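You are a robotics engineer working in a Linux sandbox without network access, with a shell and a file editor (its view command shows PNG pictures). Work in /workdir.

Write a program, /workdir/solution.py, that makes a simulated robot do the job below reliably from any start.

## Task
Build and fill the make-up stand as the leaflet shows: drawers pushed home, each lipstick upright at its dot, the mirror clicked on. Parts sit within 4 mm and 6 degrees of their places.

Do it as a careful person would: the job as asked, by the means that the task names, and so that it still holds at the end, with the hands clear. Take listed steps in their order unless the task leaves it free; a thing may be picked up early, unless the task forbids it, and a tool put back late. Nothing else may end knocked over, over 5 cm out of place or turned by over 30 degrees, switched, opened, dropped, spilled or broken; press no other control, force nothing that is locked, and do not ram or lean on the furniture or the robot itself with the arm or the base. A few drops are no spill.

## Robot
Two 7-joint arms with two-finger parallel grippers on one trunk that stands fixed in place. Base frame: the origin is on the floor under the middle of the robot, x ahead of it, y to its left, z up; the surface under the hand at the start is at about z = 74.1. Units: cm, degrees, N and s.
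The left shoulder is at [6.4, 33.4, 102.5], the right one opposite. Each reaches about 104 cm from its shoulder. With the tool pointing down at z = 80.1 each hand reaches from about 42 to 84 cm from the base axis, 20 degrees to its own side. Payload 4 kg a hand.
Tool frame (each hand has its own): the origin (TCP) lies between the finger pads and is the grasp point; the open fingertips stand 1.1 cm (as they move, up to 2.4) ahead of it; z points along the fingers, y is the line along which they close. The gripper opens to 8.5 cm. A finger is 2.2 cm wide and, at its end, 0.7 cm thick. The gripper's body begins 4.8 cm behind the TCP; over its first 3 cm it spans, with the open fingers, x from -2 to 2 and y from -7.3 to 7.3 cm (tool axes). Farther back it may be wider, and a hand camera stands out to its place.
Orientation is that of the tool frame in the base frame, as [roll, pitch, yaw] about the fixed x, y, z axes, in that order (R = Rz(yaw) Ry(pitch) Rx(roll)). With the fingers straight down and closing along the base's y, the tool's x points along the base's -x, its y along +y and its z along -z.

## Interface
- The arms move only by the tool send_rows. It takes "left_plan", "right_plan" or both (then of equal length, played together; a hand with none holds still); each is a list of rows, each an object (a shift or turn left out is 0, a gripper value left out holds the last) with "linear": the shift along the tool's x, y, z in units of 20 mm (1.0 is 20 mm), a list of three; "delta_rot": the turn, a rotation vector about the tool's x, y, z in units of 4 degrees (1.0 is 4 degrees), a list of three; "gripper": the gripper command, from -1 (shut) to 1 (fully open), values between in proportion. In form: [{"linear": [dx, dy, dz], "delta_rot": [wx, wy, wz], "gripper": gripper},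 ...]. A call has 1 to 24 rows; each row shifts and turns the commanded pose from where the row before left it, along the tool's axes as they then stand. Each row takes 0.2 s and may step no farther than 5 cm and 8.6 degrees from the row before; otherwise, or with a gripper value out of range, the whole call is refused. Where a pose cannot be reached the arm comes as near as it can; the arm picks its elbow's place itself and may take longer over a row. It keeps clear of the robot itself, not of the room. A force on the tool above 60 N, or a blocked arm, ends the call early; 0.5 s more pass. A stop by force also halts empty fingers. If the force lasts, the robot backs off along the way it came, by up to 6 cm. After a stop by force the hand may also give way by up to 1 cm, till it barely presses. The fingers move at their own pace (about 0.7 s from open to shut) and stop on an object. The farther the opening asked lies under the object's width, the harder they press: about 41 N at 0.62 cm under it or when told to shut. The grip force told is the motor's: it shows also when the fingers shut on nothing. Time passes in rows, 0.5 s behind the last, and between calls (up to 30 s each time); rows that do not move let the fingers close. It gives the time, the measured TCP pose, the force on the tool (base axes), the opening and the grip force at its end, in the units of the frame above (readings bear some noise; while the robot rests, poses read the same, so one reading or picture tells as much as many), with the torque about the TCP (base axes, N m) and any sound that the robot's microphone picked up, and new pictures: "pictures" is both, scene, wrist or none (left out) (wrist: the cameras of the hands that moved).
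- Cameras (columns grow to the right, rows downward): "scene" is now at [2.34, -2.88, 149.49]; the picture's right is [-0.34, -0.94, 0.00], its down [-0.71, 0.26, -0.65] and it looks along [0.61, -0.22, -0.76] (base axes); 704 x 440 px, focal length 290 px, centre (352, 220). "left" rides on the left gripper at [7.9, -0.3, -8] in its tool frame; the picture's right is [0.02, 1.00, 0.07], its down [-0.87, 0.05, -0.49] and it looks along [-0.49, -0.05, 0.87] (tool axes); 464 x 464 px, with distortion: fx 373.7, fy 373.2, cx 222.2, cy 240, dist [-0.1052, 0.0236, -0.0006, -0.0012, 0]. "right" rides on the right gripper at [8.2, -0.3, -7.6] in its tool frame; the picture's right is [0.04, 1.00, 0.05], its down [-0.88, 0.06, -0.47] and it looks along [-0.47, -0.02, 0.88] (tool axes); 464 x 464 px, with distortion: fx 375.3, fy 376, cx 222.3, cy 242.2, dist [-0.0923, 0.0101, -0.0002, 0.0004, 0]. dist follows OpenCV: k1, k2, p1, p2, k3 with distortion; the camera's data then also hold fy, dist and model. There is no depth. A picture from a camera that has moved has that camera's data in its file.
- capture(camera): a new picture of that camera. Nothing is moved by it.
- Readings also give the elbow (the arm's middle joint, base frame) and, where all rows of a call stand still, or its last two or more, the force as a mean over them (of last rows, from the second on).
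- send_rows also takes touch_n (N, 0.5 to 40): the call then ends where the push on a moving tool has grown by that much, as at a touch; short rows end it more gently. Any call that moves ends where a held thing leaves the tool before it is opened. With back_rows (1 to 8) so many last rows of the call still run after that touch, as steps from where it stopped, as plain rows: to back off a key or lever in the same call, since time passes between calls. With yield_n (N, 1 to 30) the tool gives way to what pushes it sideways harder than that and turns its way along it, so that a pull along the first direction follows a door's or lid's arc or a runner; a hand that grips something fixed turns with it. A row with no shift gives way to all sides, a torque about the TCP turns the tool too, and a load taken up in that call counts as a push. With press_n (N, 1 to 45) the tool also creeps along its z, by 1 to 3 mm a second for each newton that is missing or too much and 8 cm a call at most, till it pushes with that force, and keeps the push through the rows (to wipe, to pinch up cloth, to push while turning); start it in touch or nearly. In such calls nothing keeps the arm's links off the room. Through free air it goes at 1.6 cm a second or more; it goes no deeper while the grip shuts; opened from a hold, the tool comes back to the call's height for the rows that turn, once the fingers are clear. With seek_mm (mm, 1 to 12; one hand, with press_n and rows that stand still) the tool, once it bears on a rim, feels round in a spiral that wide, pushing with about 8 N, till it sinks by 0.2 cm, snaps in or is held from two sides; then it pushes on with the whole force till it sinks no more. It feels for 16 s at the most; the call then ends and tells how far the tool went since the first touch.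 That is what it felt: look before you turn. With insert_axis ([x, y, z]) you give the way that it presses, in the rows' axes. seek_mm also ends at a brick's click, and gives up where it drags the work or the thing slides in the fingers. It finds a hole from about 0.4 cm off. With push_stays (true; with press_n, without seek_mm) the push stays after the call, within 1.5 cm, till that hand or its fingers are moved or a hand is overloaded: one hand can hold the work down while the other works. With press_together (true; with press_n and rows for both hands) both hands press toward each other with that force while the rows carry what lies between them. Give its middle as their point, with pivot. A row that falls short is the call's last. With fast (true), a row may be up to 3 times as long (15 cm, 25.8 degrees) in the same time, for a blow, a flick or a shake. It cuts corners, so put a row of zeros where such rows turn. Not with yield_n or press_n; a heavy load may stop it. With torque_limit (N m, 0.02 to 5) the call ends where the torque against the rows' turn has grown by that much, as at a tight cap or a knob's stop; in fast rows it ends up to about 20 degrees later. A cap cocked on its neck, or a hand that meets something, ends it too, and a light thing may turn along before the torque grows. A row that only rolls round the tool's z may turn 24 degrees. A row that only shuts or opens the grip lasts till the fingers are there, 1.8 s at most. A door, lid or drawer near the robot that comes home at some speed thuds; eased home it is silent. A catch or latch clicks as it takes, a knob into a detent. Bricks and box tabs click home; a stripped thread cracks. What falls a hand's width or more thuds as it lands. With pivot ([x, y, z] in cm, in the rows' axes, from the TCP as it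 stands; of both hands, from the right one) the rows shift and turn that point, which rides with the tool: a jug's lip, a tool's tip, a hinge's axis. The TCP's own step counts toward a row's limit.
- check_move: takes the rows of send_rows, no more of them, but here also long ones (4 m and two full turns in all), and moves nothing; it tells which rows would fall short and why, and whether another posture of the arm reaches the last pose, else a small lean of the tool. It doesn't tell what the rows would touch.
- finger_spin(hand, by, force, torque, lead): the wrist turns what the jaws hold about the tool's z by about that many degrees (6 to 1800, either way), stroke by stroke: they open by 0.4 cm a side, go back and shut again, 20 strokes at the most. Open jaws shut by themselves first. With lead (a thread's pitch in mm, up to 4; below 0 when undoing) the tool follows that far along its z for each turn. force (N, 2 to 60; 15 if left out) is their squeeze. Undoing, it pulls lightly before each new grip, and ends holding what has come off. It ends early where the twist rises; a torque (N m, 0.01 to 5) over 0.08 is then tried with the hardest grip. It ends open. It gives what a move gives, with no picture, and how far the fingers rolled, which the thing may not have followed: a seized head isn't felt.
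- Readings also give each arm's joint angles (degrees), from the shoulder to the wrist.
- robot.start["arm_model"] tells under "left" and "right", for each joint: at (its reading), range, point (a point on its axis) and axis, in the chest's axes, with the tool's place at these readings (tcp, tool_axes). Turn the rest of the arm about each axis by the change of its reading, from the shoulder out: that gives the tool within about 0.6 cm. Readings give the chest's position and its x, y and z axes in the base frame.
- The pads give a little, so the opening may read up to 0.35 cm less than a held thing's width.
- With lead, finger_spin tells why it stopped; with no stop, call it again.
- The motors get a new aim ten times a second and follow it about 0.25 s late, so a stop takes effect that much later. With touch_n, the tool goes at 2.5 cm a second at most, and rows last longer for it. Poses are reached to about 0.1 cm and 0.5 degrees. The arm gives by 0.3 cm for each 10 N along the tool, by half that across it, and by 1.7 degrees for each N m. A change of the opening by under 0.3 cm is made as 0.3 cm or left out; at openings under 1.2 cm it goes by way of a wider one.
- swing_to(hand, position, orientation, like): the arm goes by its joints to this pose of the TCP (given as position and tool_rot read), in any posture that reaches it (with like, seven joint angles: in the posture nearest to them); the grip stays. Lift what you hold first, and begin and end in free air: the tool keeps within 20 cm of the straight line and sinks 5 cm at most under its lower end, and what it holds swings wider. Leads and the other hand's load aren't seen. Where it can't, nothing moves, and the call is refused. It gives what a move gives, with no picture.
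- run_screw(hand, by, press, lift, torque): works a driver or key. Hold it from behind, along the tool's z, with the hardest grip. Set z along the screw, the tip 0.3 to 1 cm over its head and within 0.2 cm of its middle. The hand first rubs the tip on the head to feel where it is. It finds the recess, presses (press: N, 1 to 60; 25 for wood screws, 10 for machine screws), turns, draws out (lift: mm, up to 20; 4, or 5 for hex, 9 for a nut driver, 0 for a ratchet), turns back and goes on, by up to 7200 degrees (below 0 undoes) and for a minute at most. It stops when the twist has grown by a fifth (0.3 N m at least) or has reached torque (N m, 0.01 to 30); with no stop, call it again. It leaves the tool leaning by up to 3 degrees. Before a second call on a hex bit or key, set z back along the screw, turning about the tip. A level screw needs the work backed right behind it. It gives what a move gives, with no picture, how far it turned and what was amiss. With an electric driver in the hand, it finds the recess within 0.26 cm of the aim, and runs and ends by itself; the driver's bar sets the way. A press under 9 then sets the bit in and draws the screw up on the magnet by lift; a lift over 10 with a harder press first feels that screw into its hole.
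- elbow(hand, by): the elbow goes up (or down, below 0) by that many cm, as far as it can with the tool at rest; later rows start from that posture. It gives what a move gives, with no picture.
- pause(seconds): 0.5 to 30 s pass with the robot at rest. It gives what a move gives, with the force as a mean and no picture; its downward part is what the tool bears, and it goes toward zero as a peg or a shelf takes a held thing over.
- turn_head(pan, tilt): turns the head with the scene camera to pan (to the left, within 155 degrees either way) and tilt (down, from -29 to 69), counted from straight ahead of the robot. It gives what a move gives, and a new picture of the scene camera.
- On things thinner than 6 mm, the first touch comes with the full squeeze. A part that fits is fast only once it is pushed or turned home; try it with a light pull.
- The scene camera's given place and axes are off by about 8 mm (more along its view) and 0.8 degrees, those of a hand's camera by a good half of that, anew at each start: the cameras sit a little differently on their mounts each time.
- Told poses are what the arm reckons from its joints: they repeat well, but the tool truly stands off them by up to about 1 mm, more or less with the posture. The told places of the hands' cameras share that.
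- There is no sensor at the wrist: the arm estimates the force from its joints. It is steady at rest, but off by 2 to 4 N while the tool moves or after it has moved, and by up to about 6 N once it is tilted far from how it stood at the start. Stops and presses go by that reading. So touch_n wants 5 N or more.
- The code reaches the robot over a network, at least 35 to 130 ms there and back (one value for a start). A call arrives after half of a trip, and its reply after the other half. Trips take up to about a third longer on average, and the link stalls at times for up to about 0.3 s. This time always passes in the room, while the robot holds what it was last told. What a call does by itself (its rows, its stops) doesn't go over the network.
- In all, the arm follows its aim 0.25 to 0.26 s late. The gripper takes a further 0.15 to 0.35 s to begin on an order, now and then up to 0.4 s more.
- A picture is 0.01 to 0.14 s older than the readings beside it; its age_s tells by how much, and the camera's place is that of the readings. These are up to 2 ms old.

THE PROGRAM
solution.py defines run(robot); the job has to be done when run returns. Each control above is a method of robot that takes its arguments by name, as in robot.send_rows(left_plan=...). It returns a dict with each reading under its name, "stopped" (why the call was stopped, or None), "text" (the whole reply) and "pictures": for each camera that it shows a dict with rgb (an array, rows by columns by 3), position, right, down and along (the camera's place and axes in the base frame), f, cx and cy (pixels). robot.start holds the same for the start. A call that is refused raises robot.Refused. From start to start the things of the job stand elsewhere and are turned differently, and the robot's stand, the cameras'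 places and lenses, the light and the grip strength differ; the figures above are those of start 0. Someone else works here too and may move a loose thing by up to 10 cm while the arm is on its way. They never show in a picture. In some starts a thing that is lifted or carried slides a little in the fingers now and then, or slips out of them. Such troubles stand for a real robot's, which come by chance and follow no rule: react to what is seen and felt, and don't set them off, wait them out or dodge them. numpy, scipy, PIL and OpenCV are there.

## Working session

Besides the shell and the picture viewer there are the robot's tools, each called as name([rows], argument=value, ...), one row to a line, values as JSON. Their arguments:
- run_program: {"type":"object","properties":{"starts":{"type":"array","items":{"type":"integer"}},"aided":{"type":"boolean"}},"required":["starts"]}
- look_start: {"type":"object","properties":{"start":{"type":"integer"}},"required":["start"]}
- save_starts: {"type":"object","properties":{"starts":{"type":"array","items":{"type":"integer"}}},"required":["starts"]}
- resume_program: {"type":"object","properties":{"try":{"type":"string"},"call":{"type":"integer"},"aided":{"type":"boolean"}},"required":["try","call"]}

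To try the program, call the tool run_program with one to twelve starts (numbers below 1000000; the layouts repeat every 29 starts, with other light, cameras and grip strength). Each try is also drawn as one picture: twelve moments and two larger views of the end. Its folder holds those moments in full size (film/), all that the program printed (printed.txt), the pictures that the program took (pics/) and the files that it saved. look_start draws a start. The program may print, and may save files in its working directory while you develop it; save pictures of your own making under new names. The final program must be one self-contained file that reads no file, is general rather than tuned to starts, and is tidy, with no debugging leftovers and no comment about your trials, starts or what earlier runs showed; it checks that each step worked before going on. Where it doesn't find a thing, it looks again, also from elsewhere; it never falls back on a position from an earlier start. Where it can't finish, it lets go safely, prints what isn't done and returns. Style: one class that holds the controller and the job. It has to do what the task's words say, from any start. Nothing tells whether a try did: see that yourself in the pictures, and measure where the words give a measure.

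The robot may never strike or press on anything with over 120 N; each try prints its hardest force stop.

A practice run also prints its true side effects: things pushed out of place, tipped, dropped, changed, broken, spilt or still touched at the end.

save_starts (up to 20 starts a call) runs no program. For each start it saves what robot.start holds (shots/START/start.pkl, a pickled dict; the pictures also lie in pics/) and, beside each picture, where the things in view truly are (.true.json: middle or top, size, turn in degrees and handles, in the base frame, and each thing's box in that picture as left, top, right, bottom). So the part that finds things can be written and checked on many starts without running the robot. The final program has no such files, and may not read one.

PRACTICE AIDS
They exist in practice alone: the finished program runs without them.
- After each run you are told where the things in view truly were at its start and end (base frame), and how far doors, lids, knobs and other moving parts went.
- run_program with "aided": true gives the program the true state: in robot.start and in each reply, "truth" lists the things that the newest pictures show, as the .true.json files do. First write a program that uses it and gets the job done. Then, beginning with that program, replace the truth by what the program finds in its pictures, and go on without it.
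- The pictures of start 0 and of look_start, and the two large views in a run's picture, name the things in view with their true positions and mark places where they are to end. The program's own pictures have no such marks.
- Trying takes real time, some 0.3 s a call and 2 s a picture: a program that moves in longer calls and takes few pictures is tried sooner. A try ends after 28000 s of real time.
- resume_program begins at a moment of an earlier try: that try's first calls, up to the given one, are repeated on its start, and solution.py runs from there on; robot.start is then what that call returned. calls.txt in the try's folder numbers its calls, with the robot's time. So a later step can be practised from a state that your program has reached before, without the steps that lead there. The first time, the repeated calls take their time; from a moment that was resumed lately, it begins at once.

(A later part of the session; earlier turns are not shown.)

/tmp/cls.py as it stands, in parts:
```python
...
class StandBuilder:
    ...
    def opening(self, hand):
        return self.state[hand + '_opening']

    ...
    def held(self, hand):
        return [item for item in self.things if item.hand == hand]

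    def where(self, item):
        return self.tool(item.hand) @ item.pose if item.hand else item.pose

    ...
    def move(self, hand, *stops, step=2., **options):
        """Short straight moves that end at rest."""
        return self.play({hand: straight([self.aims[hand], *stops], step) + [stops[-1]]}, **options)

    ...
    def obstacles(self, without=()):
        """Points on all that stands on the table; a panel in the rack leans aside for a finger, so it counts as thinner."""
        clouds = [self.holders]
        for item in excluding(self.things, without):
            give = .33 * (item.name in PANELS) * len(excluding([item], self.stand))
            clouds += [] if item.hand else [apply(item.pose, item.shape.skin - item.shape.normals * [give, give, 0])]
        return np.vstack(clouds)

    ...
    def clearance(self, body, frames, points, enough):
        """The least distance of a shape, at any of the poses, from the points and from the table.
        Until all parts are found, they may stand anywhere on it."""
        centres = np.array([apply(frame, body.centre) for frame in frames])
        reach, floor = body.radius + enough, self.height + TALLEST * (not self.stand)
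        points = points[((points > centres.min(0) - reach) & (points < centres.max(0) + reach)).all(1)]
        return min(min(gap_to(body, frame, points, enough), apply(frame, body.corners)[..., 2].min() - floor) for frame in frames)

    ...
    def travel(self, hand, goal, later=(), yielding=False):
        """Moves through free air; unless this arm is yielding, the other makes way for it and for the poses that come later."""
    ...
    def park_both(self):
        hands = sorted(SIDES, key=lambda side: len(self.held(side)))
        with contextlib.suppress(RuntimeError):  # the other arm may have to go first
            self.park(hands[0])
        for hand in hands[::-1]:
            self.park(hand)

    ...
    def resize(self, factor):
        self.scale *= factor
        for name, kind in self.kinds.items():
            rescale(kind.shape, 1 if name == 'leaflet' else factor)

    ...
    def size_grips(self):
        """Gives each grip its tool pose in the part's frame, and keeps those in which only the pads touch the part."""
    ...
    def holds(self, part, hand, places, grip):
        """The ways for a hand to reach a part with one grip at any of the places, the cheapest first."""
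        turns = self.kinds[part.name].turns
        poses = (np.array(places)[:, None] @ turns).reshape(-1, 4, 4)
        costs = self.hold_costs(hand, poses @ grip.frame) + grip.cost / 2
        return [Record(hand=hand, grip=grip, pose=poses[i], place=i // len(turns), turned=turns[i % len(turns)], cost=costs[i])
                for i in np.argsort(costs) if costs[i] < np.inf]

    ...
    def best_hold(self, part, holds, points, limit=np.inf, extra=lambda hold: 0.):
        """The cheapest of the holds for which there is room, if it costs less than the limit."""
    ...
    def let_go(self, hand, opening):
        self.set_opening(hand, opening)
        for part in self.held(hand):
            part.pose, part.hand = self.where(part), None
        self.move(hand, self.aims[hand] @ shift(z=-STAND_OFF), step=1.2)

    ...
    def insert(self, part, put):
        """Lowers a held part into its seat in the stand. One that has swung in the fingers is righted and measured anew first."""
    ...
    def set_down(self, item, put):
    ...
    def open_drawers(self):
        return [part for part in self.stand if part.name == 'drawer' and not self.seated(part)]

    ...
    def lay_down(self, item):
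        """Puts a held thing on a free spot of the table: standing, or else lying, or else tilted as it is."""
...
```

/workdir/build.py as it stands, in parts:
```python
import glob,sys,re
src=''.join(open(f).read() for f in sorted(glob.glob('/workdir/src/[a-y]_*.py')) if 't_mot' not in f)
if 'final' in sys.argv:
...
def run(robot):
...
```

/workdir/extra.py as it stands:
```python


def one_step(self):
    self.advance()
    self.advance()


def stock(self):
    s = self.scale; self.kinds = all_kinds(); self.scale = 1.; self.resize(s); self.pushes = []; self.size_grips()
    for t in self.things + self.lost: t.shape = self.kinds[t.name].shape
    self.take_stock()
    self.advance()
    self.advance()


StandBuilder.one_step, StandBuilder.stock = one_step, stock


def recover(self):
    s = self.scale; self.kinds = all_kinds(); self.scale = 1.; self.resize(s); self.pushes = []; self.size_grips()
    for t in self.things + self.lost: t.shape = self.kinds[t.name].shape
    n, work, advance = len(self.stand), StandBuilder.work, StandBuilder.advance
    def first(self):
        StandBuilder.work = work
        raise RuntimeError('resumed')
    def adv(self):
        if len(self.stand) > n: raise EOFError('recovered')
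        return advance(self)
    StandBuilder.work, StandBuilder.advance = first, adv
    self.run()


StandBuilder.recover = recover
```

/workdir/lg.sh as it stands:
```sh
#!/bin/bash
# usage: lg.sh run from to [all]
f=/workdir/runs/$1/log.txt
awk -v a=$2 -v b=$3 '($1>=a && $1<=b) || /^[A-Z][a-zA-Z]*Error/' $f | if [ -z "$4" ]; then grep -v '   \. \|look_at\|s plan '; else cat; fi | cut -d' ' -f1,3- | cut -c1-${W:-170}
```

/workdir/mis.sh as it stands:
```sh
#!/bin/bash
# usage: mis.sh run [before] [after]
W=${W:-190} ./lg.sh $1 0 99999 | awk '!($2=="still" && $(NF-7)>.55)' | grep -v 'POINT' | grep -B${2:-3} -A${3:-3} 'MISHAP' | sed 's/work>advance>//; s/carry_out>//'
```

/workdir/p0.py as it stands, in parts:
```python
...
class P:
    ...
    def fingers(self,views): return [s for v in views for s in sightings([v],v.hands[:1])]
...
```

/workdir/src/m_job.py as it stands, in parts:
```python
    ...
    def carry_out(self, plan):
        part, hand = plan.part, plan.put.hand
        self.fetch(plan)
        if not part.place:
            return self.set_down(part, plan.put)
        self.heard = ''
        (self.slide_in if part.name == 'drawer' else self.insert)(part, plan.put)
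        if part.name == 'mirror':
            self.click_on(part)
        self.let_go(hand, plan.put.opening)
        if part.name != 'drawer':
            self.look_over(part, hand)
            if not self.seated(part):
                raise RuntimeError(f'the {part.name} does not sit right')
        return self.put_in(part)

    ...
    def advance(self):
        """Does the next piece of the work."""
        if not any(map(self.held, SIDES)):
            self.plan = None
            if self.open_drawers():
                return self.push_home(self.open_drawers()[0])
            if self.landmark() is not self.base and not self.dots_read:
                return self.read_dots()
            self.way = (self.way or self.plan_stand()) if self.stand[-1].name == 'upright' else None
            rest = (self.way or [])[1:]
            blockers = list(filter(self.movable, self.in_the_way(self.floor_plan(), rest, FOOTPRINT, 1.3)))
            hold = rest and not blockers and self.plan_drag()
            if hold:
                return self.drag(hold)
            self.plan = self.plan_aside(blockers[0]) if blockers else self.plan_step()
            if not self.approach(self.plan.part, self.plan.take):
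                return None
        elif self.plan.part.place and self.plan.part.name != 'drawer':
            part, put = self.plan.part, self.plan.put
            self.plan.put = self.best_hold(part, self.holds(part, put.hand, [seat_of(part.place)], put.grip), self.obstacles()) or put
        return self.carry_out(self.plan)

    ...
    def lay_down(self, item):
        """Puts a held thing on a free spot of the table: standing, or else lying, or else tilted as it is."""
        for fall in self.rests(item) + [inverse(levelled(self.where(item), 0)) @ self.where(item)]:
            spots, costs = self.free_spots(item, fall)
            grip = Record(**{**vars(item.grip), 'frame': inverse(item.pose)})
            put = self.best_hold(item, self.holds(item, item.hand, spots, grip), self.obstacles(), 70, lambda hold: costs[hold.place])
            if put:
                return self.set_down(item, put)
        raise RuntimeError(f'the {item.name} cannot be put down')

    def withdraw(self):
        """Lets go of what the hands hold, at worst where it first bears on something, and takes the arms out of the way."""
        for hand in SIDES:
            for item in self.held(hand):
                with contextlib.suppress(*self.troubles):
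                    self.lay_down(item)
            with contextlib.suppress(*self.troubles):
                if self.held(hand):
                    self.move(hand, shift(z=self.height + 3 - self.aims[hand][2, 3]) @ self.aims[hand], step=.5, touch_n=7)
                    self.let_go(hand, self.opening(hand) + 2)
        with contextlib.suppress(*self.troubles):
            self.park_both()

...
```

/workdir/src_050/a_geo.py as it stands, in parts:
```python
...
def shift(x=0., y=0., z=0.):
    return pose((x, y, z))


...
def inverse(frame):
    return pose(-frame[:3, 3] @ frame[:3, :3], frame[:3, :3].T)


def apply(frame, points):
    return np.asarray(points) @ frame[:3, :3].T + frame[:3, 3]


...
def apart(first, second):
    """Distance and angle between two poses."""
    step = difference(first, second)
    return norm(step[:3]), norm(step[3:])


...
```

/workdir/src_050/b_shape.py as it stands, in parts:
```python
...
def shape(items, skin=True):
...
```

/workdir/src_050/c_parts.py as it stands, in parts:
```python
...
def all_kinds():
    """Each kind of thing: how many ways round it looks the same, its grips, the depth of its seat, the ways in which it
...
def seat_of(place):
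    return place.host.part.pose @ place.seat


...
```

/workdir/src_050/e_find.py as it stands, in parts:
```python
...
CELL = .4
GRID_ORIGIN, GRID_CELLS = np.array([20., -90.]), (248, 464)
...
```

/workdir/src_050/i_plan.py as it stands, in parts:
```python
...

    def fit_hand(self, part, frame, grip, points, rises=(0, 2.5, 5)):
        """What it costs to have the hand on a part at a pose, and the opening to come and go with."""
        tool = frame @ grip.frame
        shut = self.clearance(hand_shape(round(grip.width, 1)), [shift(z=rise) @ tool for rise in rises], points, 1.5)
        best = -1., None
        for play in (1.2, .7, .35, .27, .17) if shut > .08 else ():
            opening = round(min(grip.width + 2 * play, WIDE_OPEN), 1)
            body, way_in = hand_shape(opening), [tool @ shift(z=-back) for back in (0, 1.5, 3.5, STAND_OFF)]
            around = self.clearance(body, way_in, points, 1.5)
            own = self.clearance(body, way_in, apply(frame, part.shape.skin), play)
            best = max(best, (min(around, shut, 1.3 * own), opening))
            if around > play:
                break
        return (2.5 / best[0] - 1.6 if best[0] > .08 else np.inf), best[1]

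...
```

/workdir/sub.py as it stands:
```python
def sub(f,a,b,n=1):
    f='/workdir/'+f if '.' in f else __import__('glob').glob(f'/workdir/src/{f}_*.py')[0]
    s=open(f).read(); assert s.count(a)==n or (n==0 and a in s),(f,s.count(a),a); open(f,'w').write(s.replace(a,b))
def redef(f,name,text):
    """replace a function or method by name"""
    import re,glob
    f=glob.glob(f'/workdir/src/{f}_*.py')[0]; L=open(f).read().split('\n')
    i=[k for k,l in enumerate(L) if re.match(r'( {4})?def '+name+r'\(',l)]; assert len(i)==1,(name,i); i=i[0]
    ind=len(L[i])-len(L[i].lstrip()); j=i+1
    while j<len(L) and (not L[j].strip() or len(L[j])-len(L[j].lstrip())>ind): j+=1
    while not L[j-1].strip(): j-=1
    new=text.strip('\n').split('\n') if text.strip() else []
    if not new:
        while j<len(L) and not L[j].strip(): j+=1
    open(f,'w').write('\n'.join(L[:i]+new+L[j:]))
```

```bash
cd /workdir && cat > e9.py <<'E'
import sys; sys.path.insert(0,'/workdir')
from sub import *
sub('i',"own = self.clearance(body, way_in, apply(frame, part.shape.skin), play)","own = max(self.clearance(body, way_in, apply(frame, part.shape.skin), play), .1 * bool(part.hand))")
sub('i',"""    def fit_hand(self""","""    def present_holds(self, part, places):
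        \"\"\"The ways to bring a held part to any of the places, as it now lies in the fingers.\"\"\"
        return self.holds(part, part.hand, places, Record(**{**vars(part.grip), 'frame': inverse(part.pose)}))

    def fit_hand(self""")
sub('m',"""            grip = Record(**{**vars(item.grip), 'frame': inverse(item.pose)})
            put = self.best_hold(item, self.holds(item, item.hand, spots, grip), self""","""            put = self.best_hold(item, self.present_holds(item, spots), self""")
sub('m',"""        elif self.plan.part.place and self.plan.part.name != 'drawer':
            part, put = self.plan.part, self.plan.put
            self.plan.put = self.best_hold(part, self.holds(part, put.hand, [seat_of(part.place)], put.grip), self.obstacles()) or put
""","")
sub('m',"""            return self.set_down(part, plan.put)
        self.heard = ''
""","""            return self.set_down(part, plan.put)
        misheld = apart(inverse(part.pose), part.grip.frame)[0] > 2
        if part.name != 'drawer' and (misheld or plan.failures):
            put = self.best_hold(part, self.present_holds(part, [seat_of(part.place)]), self.obstacles())
            if misheld and not put:
                return self.lay_down(part)
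            plan.put = put or plan.put
        self.heard = ''
""")
redef('m','withdraw','''
    def put_anywhere(self, item):
        """Takes a held thing over the table and lets it go where it first bears on something."""
        hand, inland = item.hand, self.margins > min(item.shape.radius, self.margins.max() - 1)
        ways = GRID_ORIGIN + CELL * np.argwhere(inland) - self.where(item)[:2, 3]
        self.travel(hand, shift(*min(ways, key=norm)) @ self.aims[hand])
        self.move(hand, shift(z=self.height + 3 - self.aims[hand][2, 3]) @ self.aims[hand], step=.5, touch_n=7)
        self.let_go(hand, self.opening(hand) + 2)

    def withdraw(self):
        """Puts down what the hands hold, and takes the arms out of the way."""
        for put_down in (self.lay_down, self.put_anywhere):
            for item in self.held('left') + self.held('right'):
                with contextlib.suppress(*self.troubles):
                    put_down(item)
            with contextlib.suppress(*self.troubles):
                self.park_both()
''')
E
python e9.py; echo /workdir/runs/053_start119/state_304.pkl > resume.txt; cat >> extra.py <<'E'


def go_on(self):
    s = self.scale; self.kinds = all_kinds(); self.scale = 1.; self.resize(s); self.pushes = []; self.size_grips()
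    for t in self.things + self.lost: t.shape = self.kinds[t.name].shape
    n, advance = len(self.stand), StandBuilder.advance
    def adv(self):
        if len(self.stand) > n and not self.open_drawers(): raise EOFError('recovered')
        return advance(self)
    StandBuilder.advance = adv
    self.run()


StandBuilder.go_on = go_on
E
python build.py go_on
```

```text
2560 lines
```

resume_program(try="053_start119", call=304)

```text
start 119: the program ran to its end; ended at 549 s after 38 calls; force stops 0; side effects: none; picture: runs/055_start119/film.png
truly, at the start (base frame, cm): make-up stand base middle [72.0, -0.1, 74.8], turned -87.0 degrees; upright panel middle [75.0, 46.1, 78.0], turned 78.0 degrees; upright panel middle [74.2, 42.3, 78.0], turned 78.0 degrees; upright panel middle [73.3, 38.6, 78.0], turned 78.0 degrees; white back panel middle [75.8, 49.8, 77.6], turned 168.0 degrees; pink drawer middle [53.3, 7.8, 76.7], turned -66.0 degrees; pink drawer middle [71.8, 25.8, 76.7], turned -13.0 degrees; top deck middle [74.5, -37.0, 75.9], turned 76.0 degrees; ruby lipstick middle [56.8, -6.8, 77.5], turned -132.0 degrees; rose lipstick middle [63.1, -18.2, 77.5], turned -139.0 degrees; coral lipstick middle [63.8, -32.9, 77.5], turned 57.0 degrees; plum lipstick middle [62.1, -44.4, 77.5], turned 23.0 degrees; cocoa lipstick middle [56.8, -16.6, 77.5], turned -79.0 degrees; onyx lipstick middle [60.2, -30.4, 77.5], turned -50.0 degrees; black powder brush middle [51.6, -12.1, 80.9], turned -61.0 degrees; teal shadow brush middle [49.0, -31.1, 80.1], turned -165.0 degrees
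truly, at the end (base frame, cm): make-up stand base middle [57.3, 5.8, 74.8], turned -101.0 degrees; upright panel middle [55.2, -5.3, 78.2], turned 79.0 degrees; upright panel middle [57.3, 5.8, 78.2], turned 79.0 degrees; upright panel middle [59.5, 16.9, 78.2], turned 79.0 degrees; pink drawer middle [54.1, 28.1, 76.7], turned -111.0 degrees; pink drawer middle [71.8, 25.8, 76.7], turned -13.0 degrees; top deck middle [57.7, 5.8, 82.7], turned -101.0 degrees; ruby lipstick middle [58.0, -24.0, 77.5], turned -177.0 degrees; rose lipstick middle [63.1, -18.2, 77.5], turned -139.0 degrees; coral lipstick middle [63.8, -32.9, 77.5], turned 57.0 degrees; plum lipstick middle [62.1, -44.4, 77.5], turned 23.0 degrees; cocoa lipstick middle [56.8, -16.6, 77.5], turned -79.0 degrees; onyx lipstick middle [60.2, -30.4, 77.5], turned -50.0 degrees; black powder brush middle [51.6, -12.1, 80.9], turned -61.0 degrees; teal shadow brush middle [49.0, -31.1, 80.1], turned -165.0 degrees; teal shadow brush middle [49.9, -24.9, 80.1], turned -91.0 degrees
or('recovered')
                                                        ^^^^^^^^^^^^^^^^^^^^^^^^^^^
EOFError: recovered

calls 342 real 73
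```

```bash
cd /workdir && W=200 ./lg.sh 055_start119 300 999 | head -30; echo; W=220 ./mis.sh 053_start121 5 2 | head -40;  W=220 ./mis.sh 053_start115 5 2 | head -20; W=220 ./mis.sh 053_start120 3 1
```

```text
304 POINT 5
304 CHOSEN deck right [-2.8 -0.3 2.3] 0 7.79 6.40 right [-2.8 -0.3 2.3] 0 3.27 6.40 meet None cost 11.06
310 measure deck 0.77 [0 0 0 0.02 -0.01 0]
315 measure deck 0.68 [0 0 0 -0.03 0.01 0]
329 measure deck 0.74 [0 0 0 0.04 0 -0.01] base 0.68 [0.03 -0.02 -0.01 0.01 -0.04 -0.14] [0.01 -0.02 -0.04 -0.05 -0.01 0.05]
334 short deck 0.03
338 measure deck 0.70 [0 0.01 -0.03 0.17 0.07 -0.02] base 0.70 [-0.03 0.04 -0.02 0.02 0.02 0.1] [0.03 0 -0.01 -0.09 0.02 0.12]
342 measure deck 0.76 [-0.02 0.01 0.13 -0.03 -0.07 0.03] base 0.70 [0.05 0.01 0.03 0 -0.03 0] [0.01 -0.01 -0.01 -0.06 -0.02 0.03]
342 PLACED deck [-0.06 -0.03 0.06 -0.2 -0.05 -0.15]
342 POINT 6
342 Traceback (most recent call last):
EOFError:

212 measure deck 0.52 [0 0 0 -0.03 0.02 0]
212 measure deck 0.54 [0.01 0.07 -0.21 0.25 -0.13 -0.07]
222 measure deck 0.60 [0.02 0 -0.1 0.11 0.16 0.38] base 0.46 [0 0.02 -0.06 0.03 -0.06 0.46] [-0.02 0.05 0 -0.08 -0.1 -0.06]
227 short deck -0.11
231 measure deck 0.59 [0.04 0.01 -0.08 0.29 -0.06 0.08] base 0.43 [-0.22 0.36 -0.02 0.02 -0.03 -0.46] [-0.02 0.04 0 -0.03 -0.07 -0.07]
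231 MISHAP the stand is not where it was insert>sight>measure_in_hand><lambda>>measure_at_stand
239 ASTRAY right 1.08 1.52 [-35 13 -22 88 4 79 13] [44 -44 108 180 0 0]
239 MISHAP the right arm did not follow its way take_stock>park_both>park>travel>cross
267 ELBOW left [-10 46 -54 87 34 77 82] [20 35 0 88 0 68 112]
270 measure base 0.62 [0.06 0.05 0.03 -0.34 0.18 -0.12] [0.01 0.05 0.03 -0.04 0.09 0.07] [0.02 0.05 0.03 -0.03 -0.04 0.01] [0.02 -0.01 0.02 0.11 -0.04 0.05]
258 slid [0 -4.63 0.18 -0.7 -0.34 0.22]
269 measure drawer 0.91 [0 0.09 -0.08 1.61 -0.17 -0.06] deck 0.89 [-0.02 0 0.04 0.09 0 -0.13] [0.03 -0.01 -0.02 -0.08 -0.01 -0.02]
269 PLACED drawer [0 -4.65 0.01 0.41 -0.1 0.2]
283 measure drawer 0.74 [-0.11 -0.01 0.35 0.62 -0.47 0.51] deck 0.72 [0.03 0.02 -0.05 0.05 0.02 0.1] [0.07 0.04 -0.05 -0.05 0.02 -0.01]
283 PLACED drawer [-0.15 -0.11 0.38 0.57 -0.49 0.4]
283 MISHAP the drawer is not home push_home
322 measure deck 0.75 [0.02 -0.02 0.01 -0.1 0.16 -0.19] [0.02 -0.04 0.01 0.11 -0.03 -0.05] [0.03 -0.07 -0.05 0.11 0.11 0.05] [-0.03 0.01 -0.04 -0.04 -0.04 0.05]
322 CHOSEN drawer left [-5.15 -3.5 4] 0 5.28 2.80 left [-5.15 -3.5 4] 0 13.45 2.80 meet None cost 18.73
269 measure back panel 0.85 [0 0 -0.04 0 0.04 -0.01] base 0.65 [0 0.01 0 0.01 -0.03 0.07] [-0.03 -0.03 0.01 -0.01 0 0.04]
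273 measure back panel 0.54 [0.07 0.23 -0.19 -3.38 0.22 0.38] base 0.61 [0 -0.01 -0.04 0.06 0.03 0.05] [-0.04 -0.04 0 -0.01 -0.02 0.04]
273 PLACED back panel [-0.09 -0.42 -0.29 3.41 -0.19 0.43]
273 MISHAP the back panel does not sit right carry_out
310 measure base 0.73 [0.05 0.05 0.02 0.07 0.08 0.03] [0.02 0.03 -0.02 -0.01 -0.02 0.02] [-0.03 -0.01 -0.09 0.06 0.04 -0.01] [-0.03 -0.01 -0.09 0.07 0.06 -0.01]
```

```bash
cd /workdir && echo /workdir/runs/053_start119/state_386.pkl > resume.txt; python build.py recover
```

```text
2560 lines
```

resume_program(try="053_start119", call=386)

```text
start 119: the program ran to its end; ended at 730 s after 110 calls; force stops 0; side effects: none; picture: runs/056_start119/film.png
truly, at the start (base frame, cm): make-up stand base middle [72.0, -0.1, 74.8], turned -87.0 degrees; upright panel middle [75.0, 46.1, 78.0], turned 78.0 degrees; upright panel middle [74.2, 42.3, 78.0], turned 78.0 degrees; upright panel middle [73.3, 38.6, 78.0], turned 78.0 degrees; white back panel middle [75.8, 49.8, 77.6], turned 168.0 degrees; pink drawer middle [53.3, 7.8, 76.7], turned -66.0 degrees; pink drawer middle [71.8, 25.8, 76.7], turned -13.0 degrees; top deck middle [74.5, -37.0, 75.9], turned 76.0 degrees; ruby lipstick middle [56.8, -6.8, 77.5], turned -132.0 degrees; rose lipstick middle [63.1, -18.2, 77.5], turned -139.0 degrees; coral lipstick middle [63.8, -32.9, 77.5], turned 57.0 degrees; plum lipstick middle [62.1, -44.4, 77.5], turned 23.0 degrees; cocoa lipstick middle [56.8, -16.6, 77.5], turned -79.0 degrees; onyx lipstick middle [60.2, -30.4, 77.5], turned -50.0 degrees; black powder brush middle [51.6, -12.1, 80.9], turned -61.0 degrees; teal shadow brush middle [49.0, -31.1, 80.1], turned -165.0 degrees
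truly, at the end (base frame, cm): make-up stand base middle [57.3, 5.8, 74.8], turned -101.0 degrees; upright panel middle [55.2, -5.3, 78.2], turned 79.0 degrees; upright panel middle [57.3, 5.8, 78.2], turned 79.0 degrees; upright panel middle [59.4, 17.0, 78.2], turned 79.0 degrees; pink drawer middle [54.1, 28.1, 76.7], turned -111.0 degrees; pink drawer middle [71.8, 25.8, 76.7], turned -13.0 degrees; top deck middle [57.7, 5.8, 82.7], turned -101.0 degrees; ruby lipstick middle [58.0, -24.0, 77.5], turned -177.0 degrees; rose lipstick middle [63.1, -18.2, 77.5], turned -139.0 degrees; coral lipstick middle [63.8, -32.9, 77.5], turned 57.0 degrees; plum lipstick middle [62.1, -44.4, 77.5], turned 23.0 degrees; cocoa lipstick middle [56.8, -16.6, 77.5], turned -79.0 degrees; onyx lipstick middle [60.2, -30.4, 77.5], turned -50.0 degrees; black powder brush middle [51.6, -12.1, 80.9], turned -61.0 degrees; teal shadow brush middle [49.0, -31.1, 80.1], turned -165.0 degrees; teal shadow brush middle [49.9, -24.9, 80.1], turned -91.0 degrees
Mishap: resumed.
elf.stand) > n: raise EOFError('recovered')
                            ^^^^^^^^^^^^^^^^^^^^^^^^^^^
EOFError: recovered

calls 496 real 189
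```

```bash
cd /workdir && W=200 ./lg.sh 056_start119 300 999 | grep -v "still\|brush" | head -40
```

```text
386 MISHAP resumed first
386 POINT mishap
416 measure base 0.71 [-0.01 0.01 -0.01 -0.16 -0.03 0.04] [0.02 0.03 -0.02 0.08 -0.06 0.07] [0.02 0.03 -0.03 0.08 -0.06 0.06] [0.01 -0.02 0.01 -0.03 0.04 0]
419 ELBOW left [33 44 -40 73 33 43 82] [53 38 0 74 -11 39 112]
438 measure post 0.67 [0.02 0 -0.04 0.31 -0.01 -0.25] [0.01 0.01 0 -0.01 0.01 0]
438 POINT 5
439 measure deck 0.69 [0 0 0 -0.01 0 -0.01]
452 measure deck 0.71 [0 0.01 0.06 0.12 -0.26 0.04] [0.02 0.05 -0.06 -0.05 0.02 0.03]
457 POINT 5
457 CHOSEN deck right [-2.8 -0.3 2.3] 0 11.47 6.40 right [-2.8 -0.3 2.3] 0 4.20 6.40 meet None cost 15.67
467 measure deck 0.80 [0 0 0 0.02 0 -0.01]
472 measure deck 0.81 [0 0 0 0 0 0]
475 ELBOW right [60 45 43 71 -20 53 -78] [39 40 0 70 19 53 -103]
483 measure deck 0.77 [0.01 0 0.01 0.06 -0.05 0.02] base 0.67 [0.08 -0.03 0.06 0.02 -0.04 -0.16] [0 -0.04 -0.03 -0.05 -0.05 -0.03]
488 short deck 0.09
490 measure deck 0.74 [0.04 0.01 0.04 0.17 -0.04 0.05] base 0.70 [0.02 -0.01 0.05 -0.01 -0.04 0.01] [-0.03 -0.04 -0.03 -0.04 -0.08 -0.02]
496 measure deck 0.77 [-0.01 -0.04 0 -0.31 0.07 0.09] base 0.74 [-0.03 0.01 0.02 0.01 -0.01 0] [0.02 -0.03 -0.03 -0.04 -0.05 0]
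496 PLACED deck [-0.03 0.02 0.01 -0.38 0.05 0.11]
496 POINT 6
496 Traceback (most recent call last):
EOFError:
```

```bash
cd /workdir && python build.py
```

```text
2513 lines
```

run_program(starts=[123,124,125,126,127,128,129,130])

```text
start 123: the program ran to its end; ended at 1479 s after 882 calls; force stops 0; side effects: none; picture: runs/057_start123/film.png
truly, at the start (base frame, cm): make-up stand base middle [70.4, 16.1, 74.9], turned 101.0 degrees; upright panel middle [50.9, 52.9, 78.2], turned 118.0 degrees; upright panel middle [52.7, 49.5, 78.2], turned 118.0 degrees; upright panel middle [54.6, 46.1, 78.2], turned 118.0 degrees; white back panel middle [47.1, 57.9, 77.4], turned -157.0 degrees; pink drawer middle [50.5, 22.3, 76.9], turned 18.0 degrees; pink drawer middle [63.6, 35.5, 76.9], turned -74.0 degrees; top deck middle [77.4, -12.9, 76.1], turned 121.0 degrees; ruby lipstick middle [54.8, -13.7, 77.8], turned -156.0 degrees; rose lipstick middle [58.6, 0.7, 77.8], turned -40.0 degrees; coral lipstick middle [59.4, -4.6, 77.8], turned -16.0 degrees; plum lipstick middle [63.4, -16.4, 77.8], turned 56.0 degrees; cocoa lipstick middle [58.7, -22.4, 77.8], turned -151.0 degrees; onyx lipstick middle [56.0, -7.0, 77.8], turned 70.0 degrees; black powder brush middle [47.1, -3.3, 81.1], turned 165.0 degrees; teal shadow brush middle [52.3, -21.9, 80.4], turned -164.0 degrees
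truly, at the end (base frame, cm): make-up stand base middle [56.2, 13.2, 74.9], turned 101.0 degrees; upright panel middle [56.1, 13.2, 78.4], turned 101.0 degrees; upright panel middle [58.2, 1.9, 78.4], turned 101.0 degrees; upright panel middle [54.0, 24.4, 78.4], turned 101.0 degrees; white back panel middle [49.9, 12.0, 78.0], turned 101.0 degrees; top deck middle [55.6, 13.1, 83.0], turned 101.0 degrees; ruby lipstick middle [57.6, 4.6, 86.0], turned -70.0 degrees; rose lipstick middle [57.0, 8.0, 86.0], turned -14.0 degrees; coral lipstick middle [56.2, 11.4, 86.0], turned -5.0 degrees; plum lipstick middle [55.6, 14.8, 86.0], turned 83.0 degrees; cocoa lipstick middle [55.0, 18.3, 86.0], turned -96.0 degrees; onyx lipstick middle [54.3, 21.6, 86.0], turned 111.0 degrees; black powder brush middle [49.3, 21.8, 88.6], turned -167.0 degrees; teal shadow brush middle [52.1, 6.9, 87.8], turned -154.0 degrees; teal shadow brush middle [50.1, 17.5, 87.8], turned -119.0 degrees; black powder brush middle [52.9, 2.7, 88.6], turned -79.0 degrees
The stand is built and filled.
calls 882 real 1543

start 124: the program ran to its end; ended at 1418 s after 824 calls; force stops 0; side effects: none; picture: runs/057_start124/film.png
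truly, at the start (base frame, cm): make-up stand base middle [69.6, 9.0, 73.8], turned 169.0 degrees; upright panel middle [70.6, 49.7, 77.0], turned 127.0 degrees; upright panel middle [71.9, 47.7, 77.0], turned 129.0 degrees; upright panel middle [74.3, 44.7, 77.0], turned 129.0 degrees; white back panel middle [67.1, 53.6, 76.6], turned 39.0 degrees; pink drawer middle [58.0, 30.8, 75.8], turned -91.0 degrees; pink drawer middle [75.5, 29.4, 75.8], turned 99.0 degrees; top deck middle [79.9, -25.2, 74.9], turned 70.0 degrees; ruby lipstick middle [66.4, -10.1, 76.6], turned -128.0 degrees; rose lipstick middle [58.1, -45.1, 76.6], turned -158.0 degrees; coral lipstick middle [56.8, -25.8, 76.6], turned 105.0 degrees; plum lipstick middle [57.2, -31.3, 76.6], turned -93.0 degrees; cocoa lipstick middle [57.8, -8.1, 76.6], turned -133.0 degrees; onyx lipstick middle [73.2, -7.2, 76.6], turned 63.0 degrees; black powder brush middle [48.2, -7.8, 79.9], turned 155.0 degrees; teal shadow brush middle [48.4, -12.1, 79.1], turned 62.0 degrees
truly, at the end (base frame, cm): make-up stand base middle [58.0, 4.7, 73.8], turned 169.0 degrees; upright panel middle [58.0, 4.6, 77.2], turned -11.0 degrees; upright panel middle [69.0, 2.4, 77.2], turned -11.0 degrees; upright panel middle [47.0, 6.8, 77.2], turned -10.0 degrees; white back panel middle [56.8, -1.5, 76.8], turned -11.0 degrees; pink drawer middle [63.6, 4.2, 77.1], turned 169.0 degrees; pink drawer middle [52.6, 6.4, 77.1], turned 169.0 degrees; top deck middle [58.0, 4.3, 81.7], turned 169.0 degrees; ruby lipstick middle [66.4, 2.9, 84.6], turned -79.0 degrees; rose lipstick middle [63.0, 3.6, 84.6], turned -111.0 degrees; coral lipstick middle [59.7, 4.3, 84.6], turned 155.0 degrees; plum lipstick middle [56.4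, 4.9, 84.6], turned -59.0 degrees; cocoa lipstick middle [53.0, 5.5, 84.6], turned -69.0 degrees; onyx lipstick middle [49.6, 6.2, 84.6], turned 67.0 degrees; black powder brush middle [66.3, -2.1, 87.2], turned 160.0 degrees; teal shadow brush middle [51.8, 0.9, 86.5], turned 80.0 degrees
Mishap: the drawer is not in its place.
The stand is built and filled.
calls 824 real 1435

start 125: the program ran to its end; ended at 1661 s after 948 calls; force stops 0; side effects: none; picture: runs/057_start125/film.png
truly, at the start (base frame, cm): make-up stand base middle [84.8, -11.9, 74.5], turned 20.0 degrees; upright panel middle [69.6, 34.9, 77.8], turned 69.0 degrees; upright panel middle [68.2, 31.2, 77.8], turned 70.0 degrees; upright panel middle [66.9, 27.6, 77.8], turned 70.0 degrees; white back panel middle [70.9, 38.6, 77.4], turned -20.0 degrees; pink drawer middle [60.0, 9.9, 76.5], turned 4.0 degrees; pink drawer middle [80.9, 16.7, 76.5], turned 50.0 degrees; top deck middle [93.1, -39.6, 75.6], turned 2.0 degrees; ruby lipstick middle [55.7, -43.3, 77.3], turned -101.0 degrees; rose lipstick middle [66.2, -52.2, 77.3], turned -69.0 degrees; coral lipstick middle [60.1, -39.0, 77.3], turned 48.0 degrees; plum lipstick middle [75.0, -25.6, 77.3], turned -117.0 degrees; cocoa lipstick middle [76.0, -31.6, 77.3], turned -97.0 degrees; onyx lipstick middle [64.6, -22.2, 77.3], turned -107.0 degrees; black powder brush middle [57.3, -10.2, 80.7], turned 69.0 degrees; teal shadow brush middle [57.8, -14.6, 79.9], turned 142.0 degrees
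truly, at the end (base frame, cm): make-up stand base middle [60.5, 9.1, 74.5], turned -69.0 degrees; upright panel middle [56.5, 19.9, 78.0], turned -70.0 degrees; upright panel middle [60.6, 9.2, 78.0], turned -69.0 degrees; upright panel middle [64.6, -1.6, 78.0], turned -69.0 degrees; white back panel middle [66.5, 11.4, 77.5], turned -69.0 degrees; pink drawer middle [57.8, 14.3, 77.8], turned -69.0 degrees; pink drawer middle [61.9, 3.5, 77.8], turned -69.0 degrees; top deck middle [61.0, 9.3, 82.6], turned -69.0 degrees; ruby lipstick middle [57.6, 17.4, 85.6], turned -34.0 degrees; rose lipstick middle [58.8, 14.1, 85.6], turned -3.0 degrees; coral lipstick middle [60.1, 10.8, 85.6], turned 83.0 degrees; plum lipstick middle [61.4, 7.6, 85.6], turned -79.0 degrees; cocoa lipstick middle [62.6, 4.2, 85.6], turned -62.0 degrees; onyx lipstick middle [63.8, 0.9, 85.6], turned -176.0 degrees; black powder brush middle [61.9, 20.0, 88.2], turned -29.0 degrees; teal shadow brush middle [63.5, 16.0, 87.4], turned 167.0 degrees
Mishap: the left arm did not follow its way.
The stand is built and filled.
calls 948 real 1625

start 126: the program ran to its end; ended at 1339 s after 760 calls; force stops 0; side effects: none; picture: runs/057_start126/film.png
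truly, at the start (base frame, cm): make-up stand base middle [56.7, -22.3, 75.5], turned -174.0 degrees; upright panel middle [69.8, 20.1, 78.8], turned 79.0 degrees; upright panel middle [69.9, 15.9, 78.8], turned 77.0 degrees; upright panel middle [68.4, 10.7, 78.8], turned 79.0 degrees; white back panel middle [70.7, 23.9, 78.0], turned 169.0 degrees; pink drawer middle [50.5, -0.4, 77.5], turned -47.0 degrees; pink drawer middle [68.9, -4.3, 77.5], turned -85.0 degrees; top deck middle [77.1, -53.7, 76.6], turned 96.0 degrees; ruby lipstick middle [58.5, -54.7, 78.3], turned -99.0 degrees; rose lipstick middle [61.1, -37.3, 78.3], turned 75.0 degrees; coral lipstick middle [71.7, -34.2, 78.3], turned 169.0 degrees; plum lipstick middle [39.2, -67.9, 78.3], turned -66.0 degrees; cocoa lipstick middle [45.9, -63.7, 78.3], turned -172.0 degrees; onyx lipstick middle [59.5, -45.2, 78.3], turned -160.0 degrees; black powder brush middle [47.7, -36.5, 81.7], turned 42.0 degrees; teal shadow brush middle [42.4, -48.3, 80.9], turned -76.0 degrees
truly, at the end (base frame, cm): make-up stand base middle [56.6, -22.4, 75.5], turned -174.0 degrees; upright panel middle [67.9, -21.3, 79.0], turned -174.0 degrees; upright panel middle [56.7, -22.5, 79.0], turned 7.0 degrees; upright panel middle [45.4, -23.7, 79.0], turned 7.0 degrees; pink drawer middle [51.0, -22.4, 78.8], turned -174.0 degrees; pink drawer middle [62.2, -21.1, 78.8], turned -173.0 degrees; top deck middle [56.7, -22.9, 83.6], turned -174.0 degrees; ruby lipstick middle [65.3, -21.7, 86.5], turned -63.0 degrees; rose lipstick middle [61.8, -22.1, 86.5], turned 50.0 degrees; coral lipstick middle [58.4, -22.4, 86.5], turned 144.0 degrees; plum lipstick middle [54.9, -22.8, 86.5], turned -14.0 degrees; cocoa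 lipstick middle [51.5, -23.2, 86.5], turned -121.0 degrees; onyx lipstick middle [48.0, -23.6, 86.5], turned -138.0 degrees; black powder brush middle [66.7, -26.4, 89.1], turned -10.0 degrees; teal shadow brush middle [51.9, -28.1, 88.3], turned -85.0 degrees; teal shadow brush middle [62.5, -26.9, 88.3], turned -144.0 degrees
The stand is built and filled.
calls 760 real 1274

start 127: the program ran to its end; ended at 1568 s after 937 calls; force stops 0; side effects: none; picture: runs/057_start127/film.png
truly, at the start (base frame, cm): make-up stand base middle [69.9, 13.7, 75.5], turned 115.0 degrees; upright panel middle [56.8, 53.6, 78.7], turned 66.0 degrees; upright panel middle [54.0, 50.7, 78.7], turned 64.0 degrees; upright panel middle [53.6, 48.2, 78.7], turned 66.0 degrees; white back panel middle [58.3, 58.6, 78.3], turned 156.0 degrees; pink drawer middle [47.9, 20.8, 77.4], turned 176.0 degrees; pink drawer middle [69.3, 36.5, 77.4], turned -58.0 degrees; top deck middle [83.1, -26.6, 76.6], turned 61.0 degrees; ruby lipstick middle [62.3, -35.3, 78.2], turned -91.0 degrees; rose lipstick middle [58.9, -22.4, 78.2], turned -180.0 degrees; coral lipstick middle [58.7, -13.1, 78.2], turned 8.0 degrees; plum lipstick middle [63.5, -24.4, 78.2], turned -144.0 degrees; cocoa lipstick middle [68.4, -6.6, 78.2], turned -48.0 degrees; onyx lipstick middle [55.0, 3.0, 78.2], turned 162.0 degrees; black powder brush middle [53.5, -15.5, 81.6], turned 61.0 degrees; teal shadow brush middle [53.3, -19.8, 80.8], turned -149.0 degrees
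truly, at the end (base frame, cm): make-up stand base middle [55.4, 8.0, 75.5], turned 132.0 degrees; upright panel middle [47.9, 16.3, 78.9], turned 132.0 degrees; upright panel middle [62.8, -0.4, 78.9], turned -48.0 degrees; upright panel middle [55.3, 7.9, 78.9], turned -48.0 degrees; white back panel middle [50.7, 3.8, 78.4], turned 132.0 degrees; pink drawer middle [59.6, 4.3, 78.8], turned 132.0 degrees; pink drawer middle [52.2, 12.6, 78.8], turned 132.0 degrees; top deck middle [55.0, 7.7, 83.4], turned 132.0 degrees; ruby lipstick middle [61.0, 1.5, 86.3], turned -50.0 degrees; rose lipstick middle [58.6, 4.0, 86.3], turned 146.0 degrees; coral lipstick middle [56.4, 6.6, 86.3], turned 20.0 degrees; plum lipstick middle [54.1, 9.2, 86.3], turned -57.0 degrees; cocoa lipstick middle [51.8, 11.7, 86.3], turned -13.0 degrees; onyx lipstick middle [49.5, 14.3, 86.3], turned 174.0 degrees; black powder brush middle [45.3, 11.7, 88.9], turned 105.0 degrees; teal shadow brush middle [48.1, 8.7, 88.1], turned -138.0 degrees
Mishap: the left arm did not follow its way.
Mishap: the drawer is not in its place.
The stand is built and filled.
calls 937 real 1501

start 128: the program ran to its end; ended at 1355 s after 800 calls; force stops 0; side effects: none; picture: runs/057_start128/film.png
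truly, at the start (base frame, cm): make-up stand base middle [74.8, -17.2, 74.8], turned -41.0 degrees; upright panel middle [72.8, 25.4, 78.1], turned 90.0 degrees; upright panel middle [72.8, 21.5, 78.1], turned 90.0 degrees; upright panel middle [72.8, 17.6, 78.1], turned 90.0 degrees; white back panel middle [72.9, 29.3, 77.7], turned 180.0 degrees; pink drawer middle [62.4, 5.2, 76.8], turned 68.0 degrees; pink drawer middle [82.2, 0.0, 76.8], turned -102.0 degrees; top deck middle [85.7, -44.6, 75.9], turned -179.0 degrees; ruby lipstick middle [62.0, -39.6, 77.6], turned 7.0 degrees; rose lipstick middle [54.3, -25.8, 77.6], turned -60.0 degrees; coral lipstick middle [59.2, -45.9, 77.6], turned 130.0 degrees; plum lipstick middle [79.0, -65.2, 77.6], turned 111.0 degrees; cocoa lipstick middle [66.1, -53.9, 77.6], turned -11.0 degrees; onyx lipstick middle [73.9, -59.9, 77.6], turned -135.0 degrees; black powder brush middle [55.1, -36.8, 81.1], turned -37.0 degrees; teal shadow brush middle [54.3, -41.1, 80.3], turned 163.0 degrees
truly, at the end (base frame, cm): make-up stand base middle [59.8, -17.2, 74.8], turned -86.0 degrees; upright panel middle [59.2, -5.7, 78.3], turned 94.0 degrees; upright panel middle [59.9, -17.2, 78.3], turned 94.0 degrees; upright panel middle [60.6, -28.8, 78.3], turned 94.0 degrees; white back panel middle [66.2, -16.9, 77.8], turned 94.0 degrees; pink drawer middle [58.7, -11.5, 78.2], turned -86.0 degrees; pink drawer middle [59.5, -23.1, 78.2], turned -86.0 degrees; top deck middle [60.2, -17.2, 83.0], turned -86.0 degrees; ruby lipstick middle [59.4, -8.4, 86.0], turned 70.0 degrees; rose lipstick middle [59.6, -11.9, 86.0], turned -41.0 degrees; coral lipstick middle [59.8, -15.4, 86.0], turned -152.0 degrees; plum lipstick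 middle [60.0, -18.9, 86.0], turned -140.0 degrees; cocoa lipstick middle [60.3, -22.5, 86.0], turned 23.0 degrees; onyx lipstick middle [60.5, -26.0, 86.0], turned -42.0 degrees; black powder brush middle [64.3, -7.1, 88.6], turned -48.0 degrees; teal shadow brush middle [64.6, -11.4, 87.8], turned -134.0 degrees
The stand is built and filled.
calls 800 real 1318

start 129: the program ran to its end; ended at 1409 s after 802 calls; force stops 0; side effects: none; picture: runs/057_start129/film.png
truly, at the start (base frame, cm): make-up stand base middle [70.0, -14.5, 74.9], turned -31.0 degrees; upright panel middle [78.5, 27.6, 78.2], turned 86.0 degrees; upright panel middle [78.2, 23.6, 78.2], turned 86.0 degrees; upright panel middle [77.9, 19.7, 78.2], turned 86.0 degrees; white back panel middle [78.7, 31.5, 77.8], turned -4.0 degrees; pink drawer middle [70.6, 7.3, 76.9], turned 179.0 degrees; pink drawer middle [87.3, 7.8, 76.9], turned 171.0 degrees; top deck middle [70.4, -54.2, 76.0], turned 2.0 degrees; ruby lipstick middle [64.2, -28.9, 77.8], turned 3.0 degrees; rose lipstick middle [43.9, -44.8, 77.8], turned 18.0 degrees; coral lipstick middle [67.9, -32.4, 77.8], turned 80.0 degrees; plum lipstick middle [62.7, -22.8, 77.8], turned -175.0 degrees; cocoa lipstick middle [57.2, -40.0, 77.8], turned 135.0 degrees; onyx lipstick middle [72.7, -28.7, 77.8], turned -123.0 degrees; black powder brush middle [53.1, -28.0, 81.2], turned 151.0 degrees; teal shadow brush middle [52.6, -32.5, 80.4], turned -104.0 degrees
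truly, at the end (base frame, cm): make-up stand base middle [61.2, 3.5, 74.9], turned -90.0 degrees; upright panel middle [61.3, 15.2, 78.4], turned -90.0 degrees; upright panel middle [61.4, -8.2, 78.4], turned 91.0 degrees; upright panel middle [61.4, 3.5, 78.4], turned 91.0 degrees; pink drawer middle [60.4, 9.3, 78.3], turned -89.0 degrees; pink drawer middle [60.5, -2.4, 78.3], turned -89.0 degrees; top deck middle [61.8, 3.5, 83.2], turned -90.0 degrees; ruby lipstick middle [61.3, 12.4, 86.2], turned 34.0 degrees; rose lipstick middle [61.5, 8.8, 86.2], turned 18.0 degrees; coral lipstick middle [61.5, 5.3, 86.2], turned 80.0 degrees; plum lipstick middle [61.5, 1.7, 86.2], turned -161.0 degrees; cocoa lipstick middle [61.5, -1.8, 86.2], turned 91.0 degrees; onyx lipstick middle [61.6, -5.4, 86.2], turned -93.0 degrees; black powder brush middle [66.4, 13.4, 88.9], turned 166.0 degrees; teal shadow brush middle [66.4, 9.1, 88.1], turned -13.0 degrees; teal shadow brush middle [66.6, -2.0, 88.1], turned 71.0 degrees
The stand is built and filled.
calls 802 real 1393

start 130: the program ran to its end; ended at 2237 s after 1097 calls; force stops 0; side effects: mu plum on the floor; picture: runs/057_start130/film.png
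truly, at the start (base frame, cm): make-up stand base middle [56.1, 1.5, 74.1], turned -20.0 degrees; upright panel middle [70.4, 40.5, 77.5], turned 79.0 degrees; upright panel middle [70.8, 38.0, 77.5], turned 75.0 degrees; upright panel middle [68.9, 32.7, 77.5], turned 79.0 degrees; white back panel middle [71.2, 44.4, 77.1], turned -11.0 degrees; pink drawer middle [46.7, 23.6, 76.2], turned -97.0 degrees; pink drawer middle [71.3, 16.8, 76.2], turned -164.0 degrees; top deck middle [85.2, -15.6, 75.3], turned 123.0 degrees; ruby lipstick middle [60.4, -44.9, 77.0], turned -110.0 degrees; rose lipstick middle [62.5, -16.3, 77.0], turned -115.0 degrees; coral lipstick middle [44.7, -30.0, 77.0], turned 61.0 degrees; plum lipstick middle [61.5, -32.4, 77.0], turned -134.0 degrees; cocoa lipstick middle [57.2, -19.9, 77.0], turned 51.0 degrees; onyx lipstick middle [49.1, -18.6, 77.0], turned 126.0 degrees; black powder brush middle [42.1, -18.9, 80.5], turned 159.0 degrees; teal shadow brush middle [41.1, -23.3, 79.7], turned -134.0 degrees
truly, at the end (base frame, cm): make-up stand base middle [47.6, -1.8, 74.1], turned -114.0 degrees; upright panel middle [42.8, -12.6, 77.7], turned 66.0 degrees; upright panel middle [47.7, -1.9, 77.7], turned 66.0 degrees; upright panel middle [52.5, 8.9, 77.7], turned -114.0 degrees; white back panel middle [53.5, -4.6, 77.3], turned 66.0 degrees; pink drawer middle [46.7, 23.6, 76.2], turned -97.0 degrees; pink drawer middle [71.3, 16.8, 76.2], turned -164.0 degrees; top deck middle [63.2, -28.0, 75.3], turned 89.0 degrees; ruby lipstick middle [60.4, -44.9, 77.0], turned -110.0 degrees; rose lipstick middle [50.1, -18.4, 74.4], turned -109.0 degrees; coral lipstick middle [46.8, -30.2, 74.4], turned 91.0 degrees; cocoa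 lipstick middle [52.6, -23.8, 74.4], turned -85.0 degrees; onyx lipstick middle [45.2, -21.8, 74.4], turned -22.0 degrees; black powder brush middle [42.1, -18.9, 80.5], turned 159.0 degrees; teal shadow brush middle [41.1, -23.3, 79.7], turned -134.0 degrees; teal shadow brush middle [39.1, -32.0, 79.7], turned -126.0 degrees
Mishap: the stand is not where it was.
Mishap: there is no free way for the right arm.
Mishap: no hand can put the deck aside.
Mishap: the plum lipstick is nowhere to be seen.
Mishap: the plum lipstick is nowhere to be seen.
Mishap: the plum lipstick is nowhere to be seen.
Mishap: the plum lipstick is nowhere to be seen.
Not done: deck, 14 more.
calls 1097 real 2907
```

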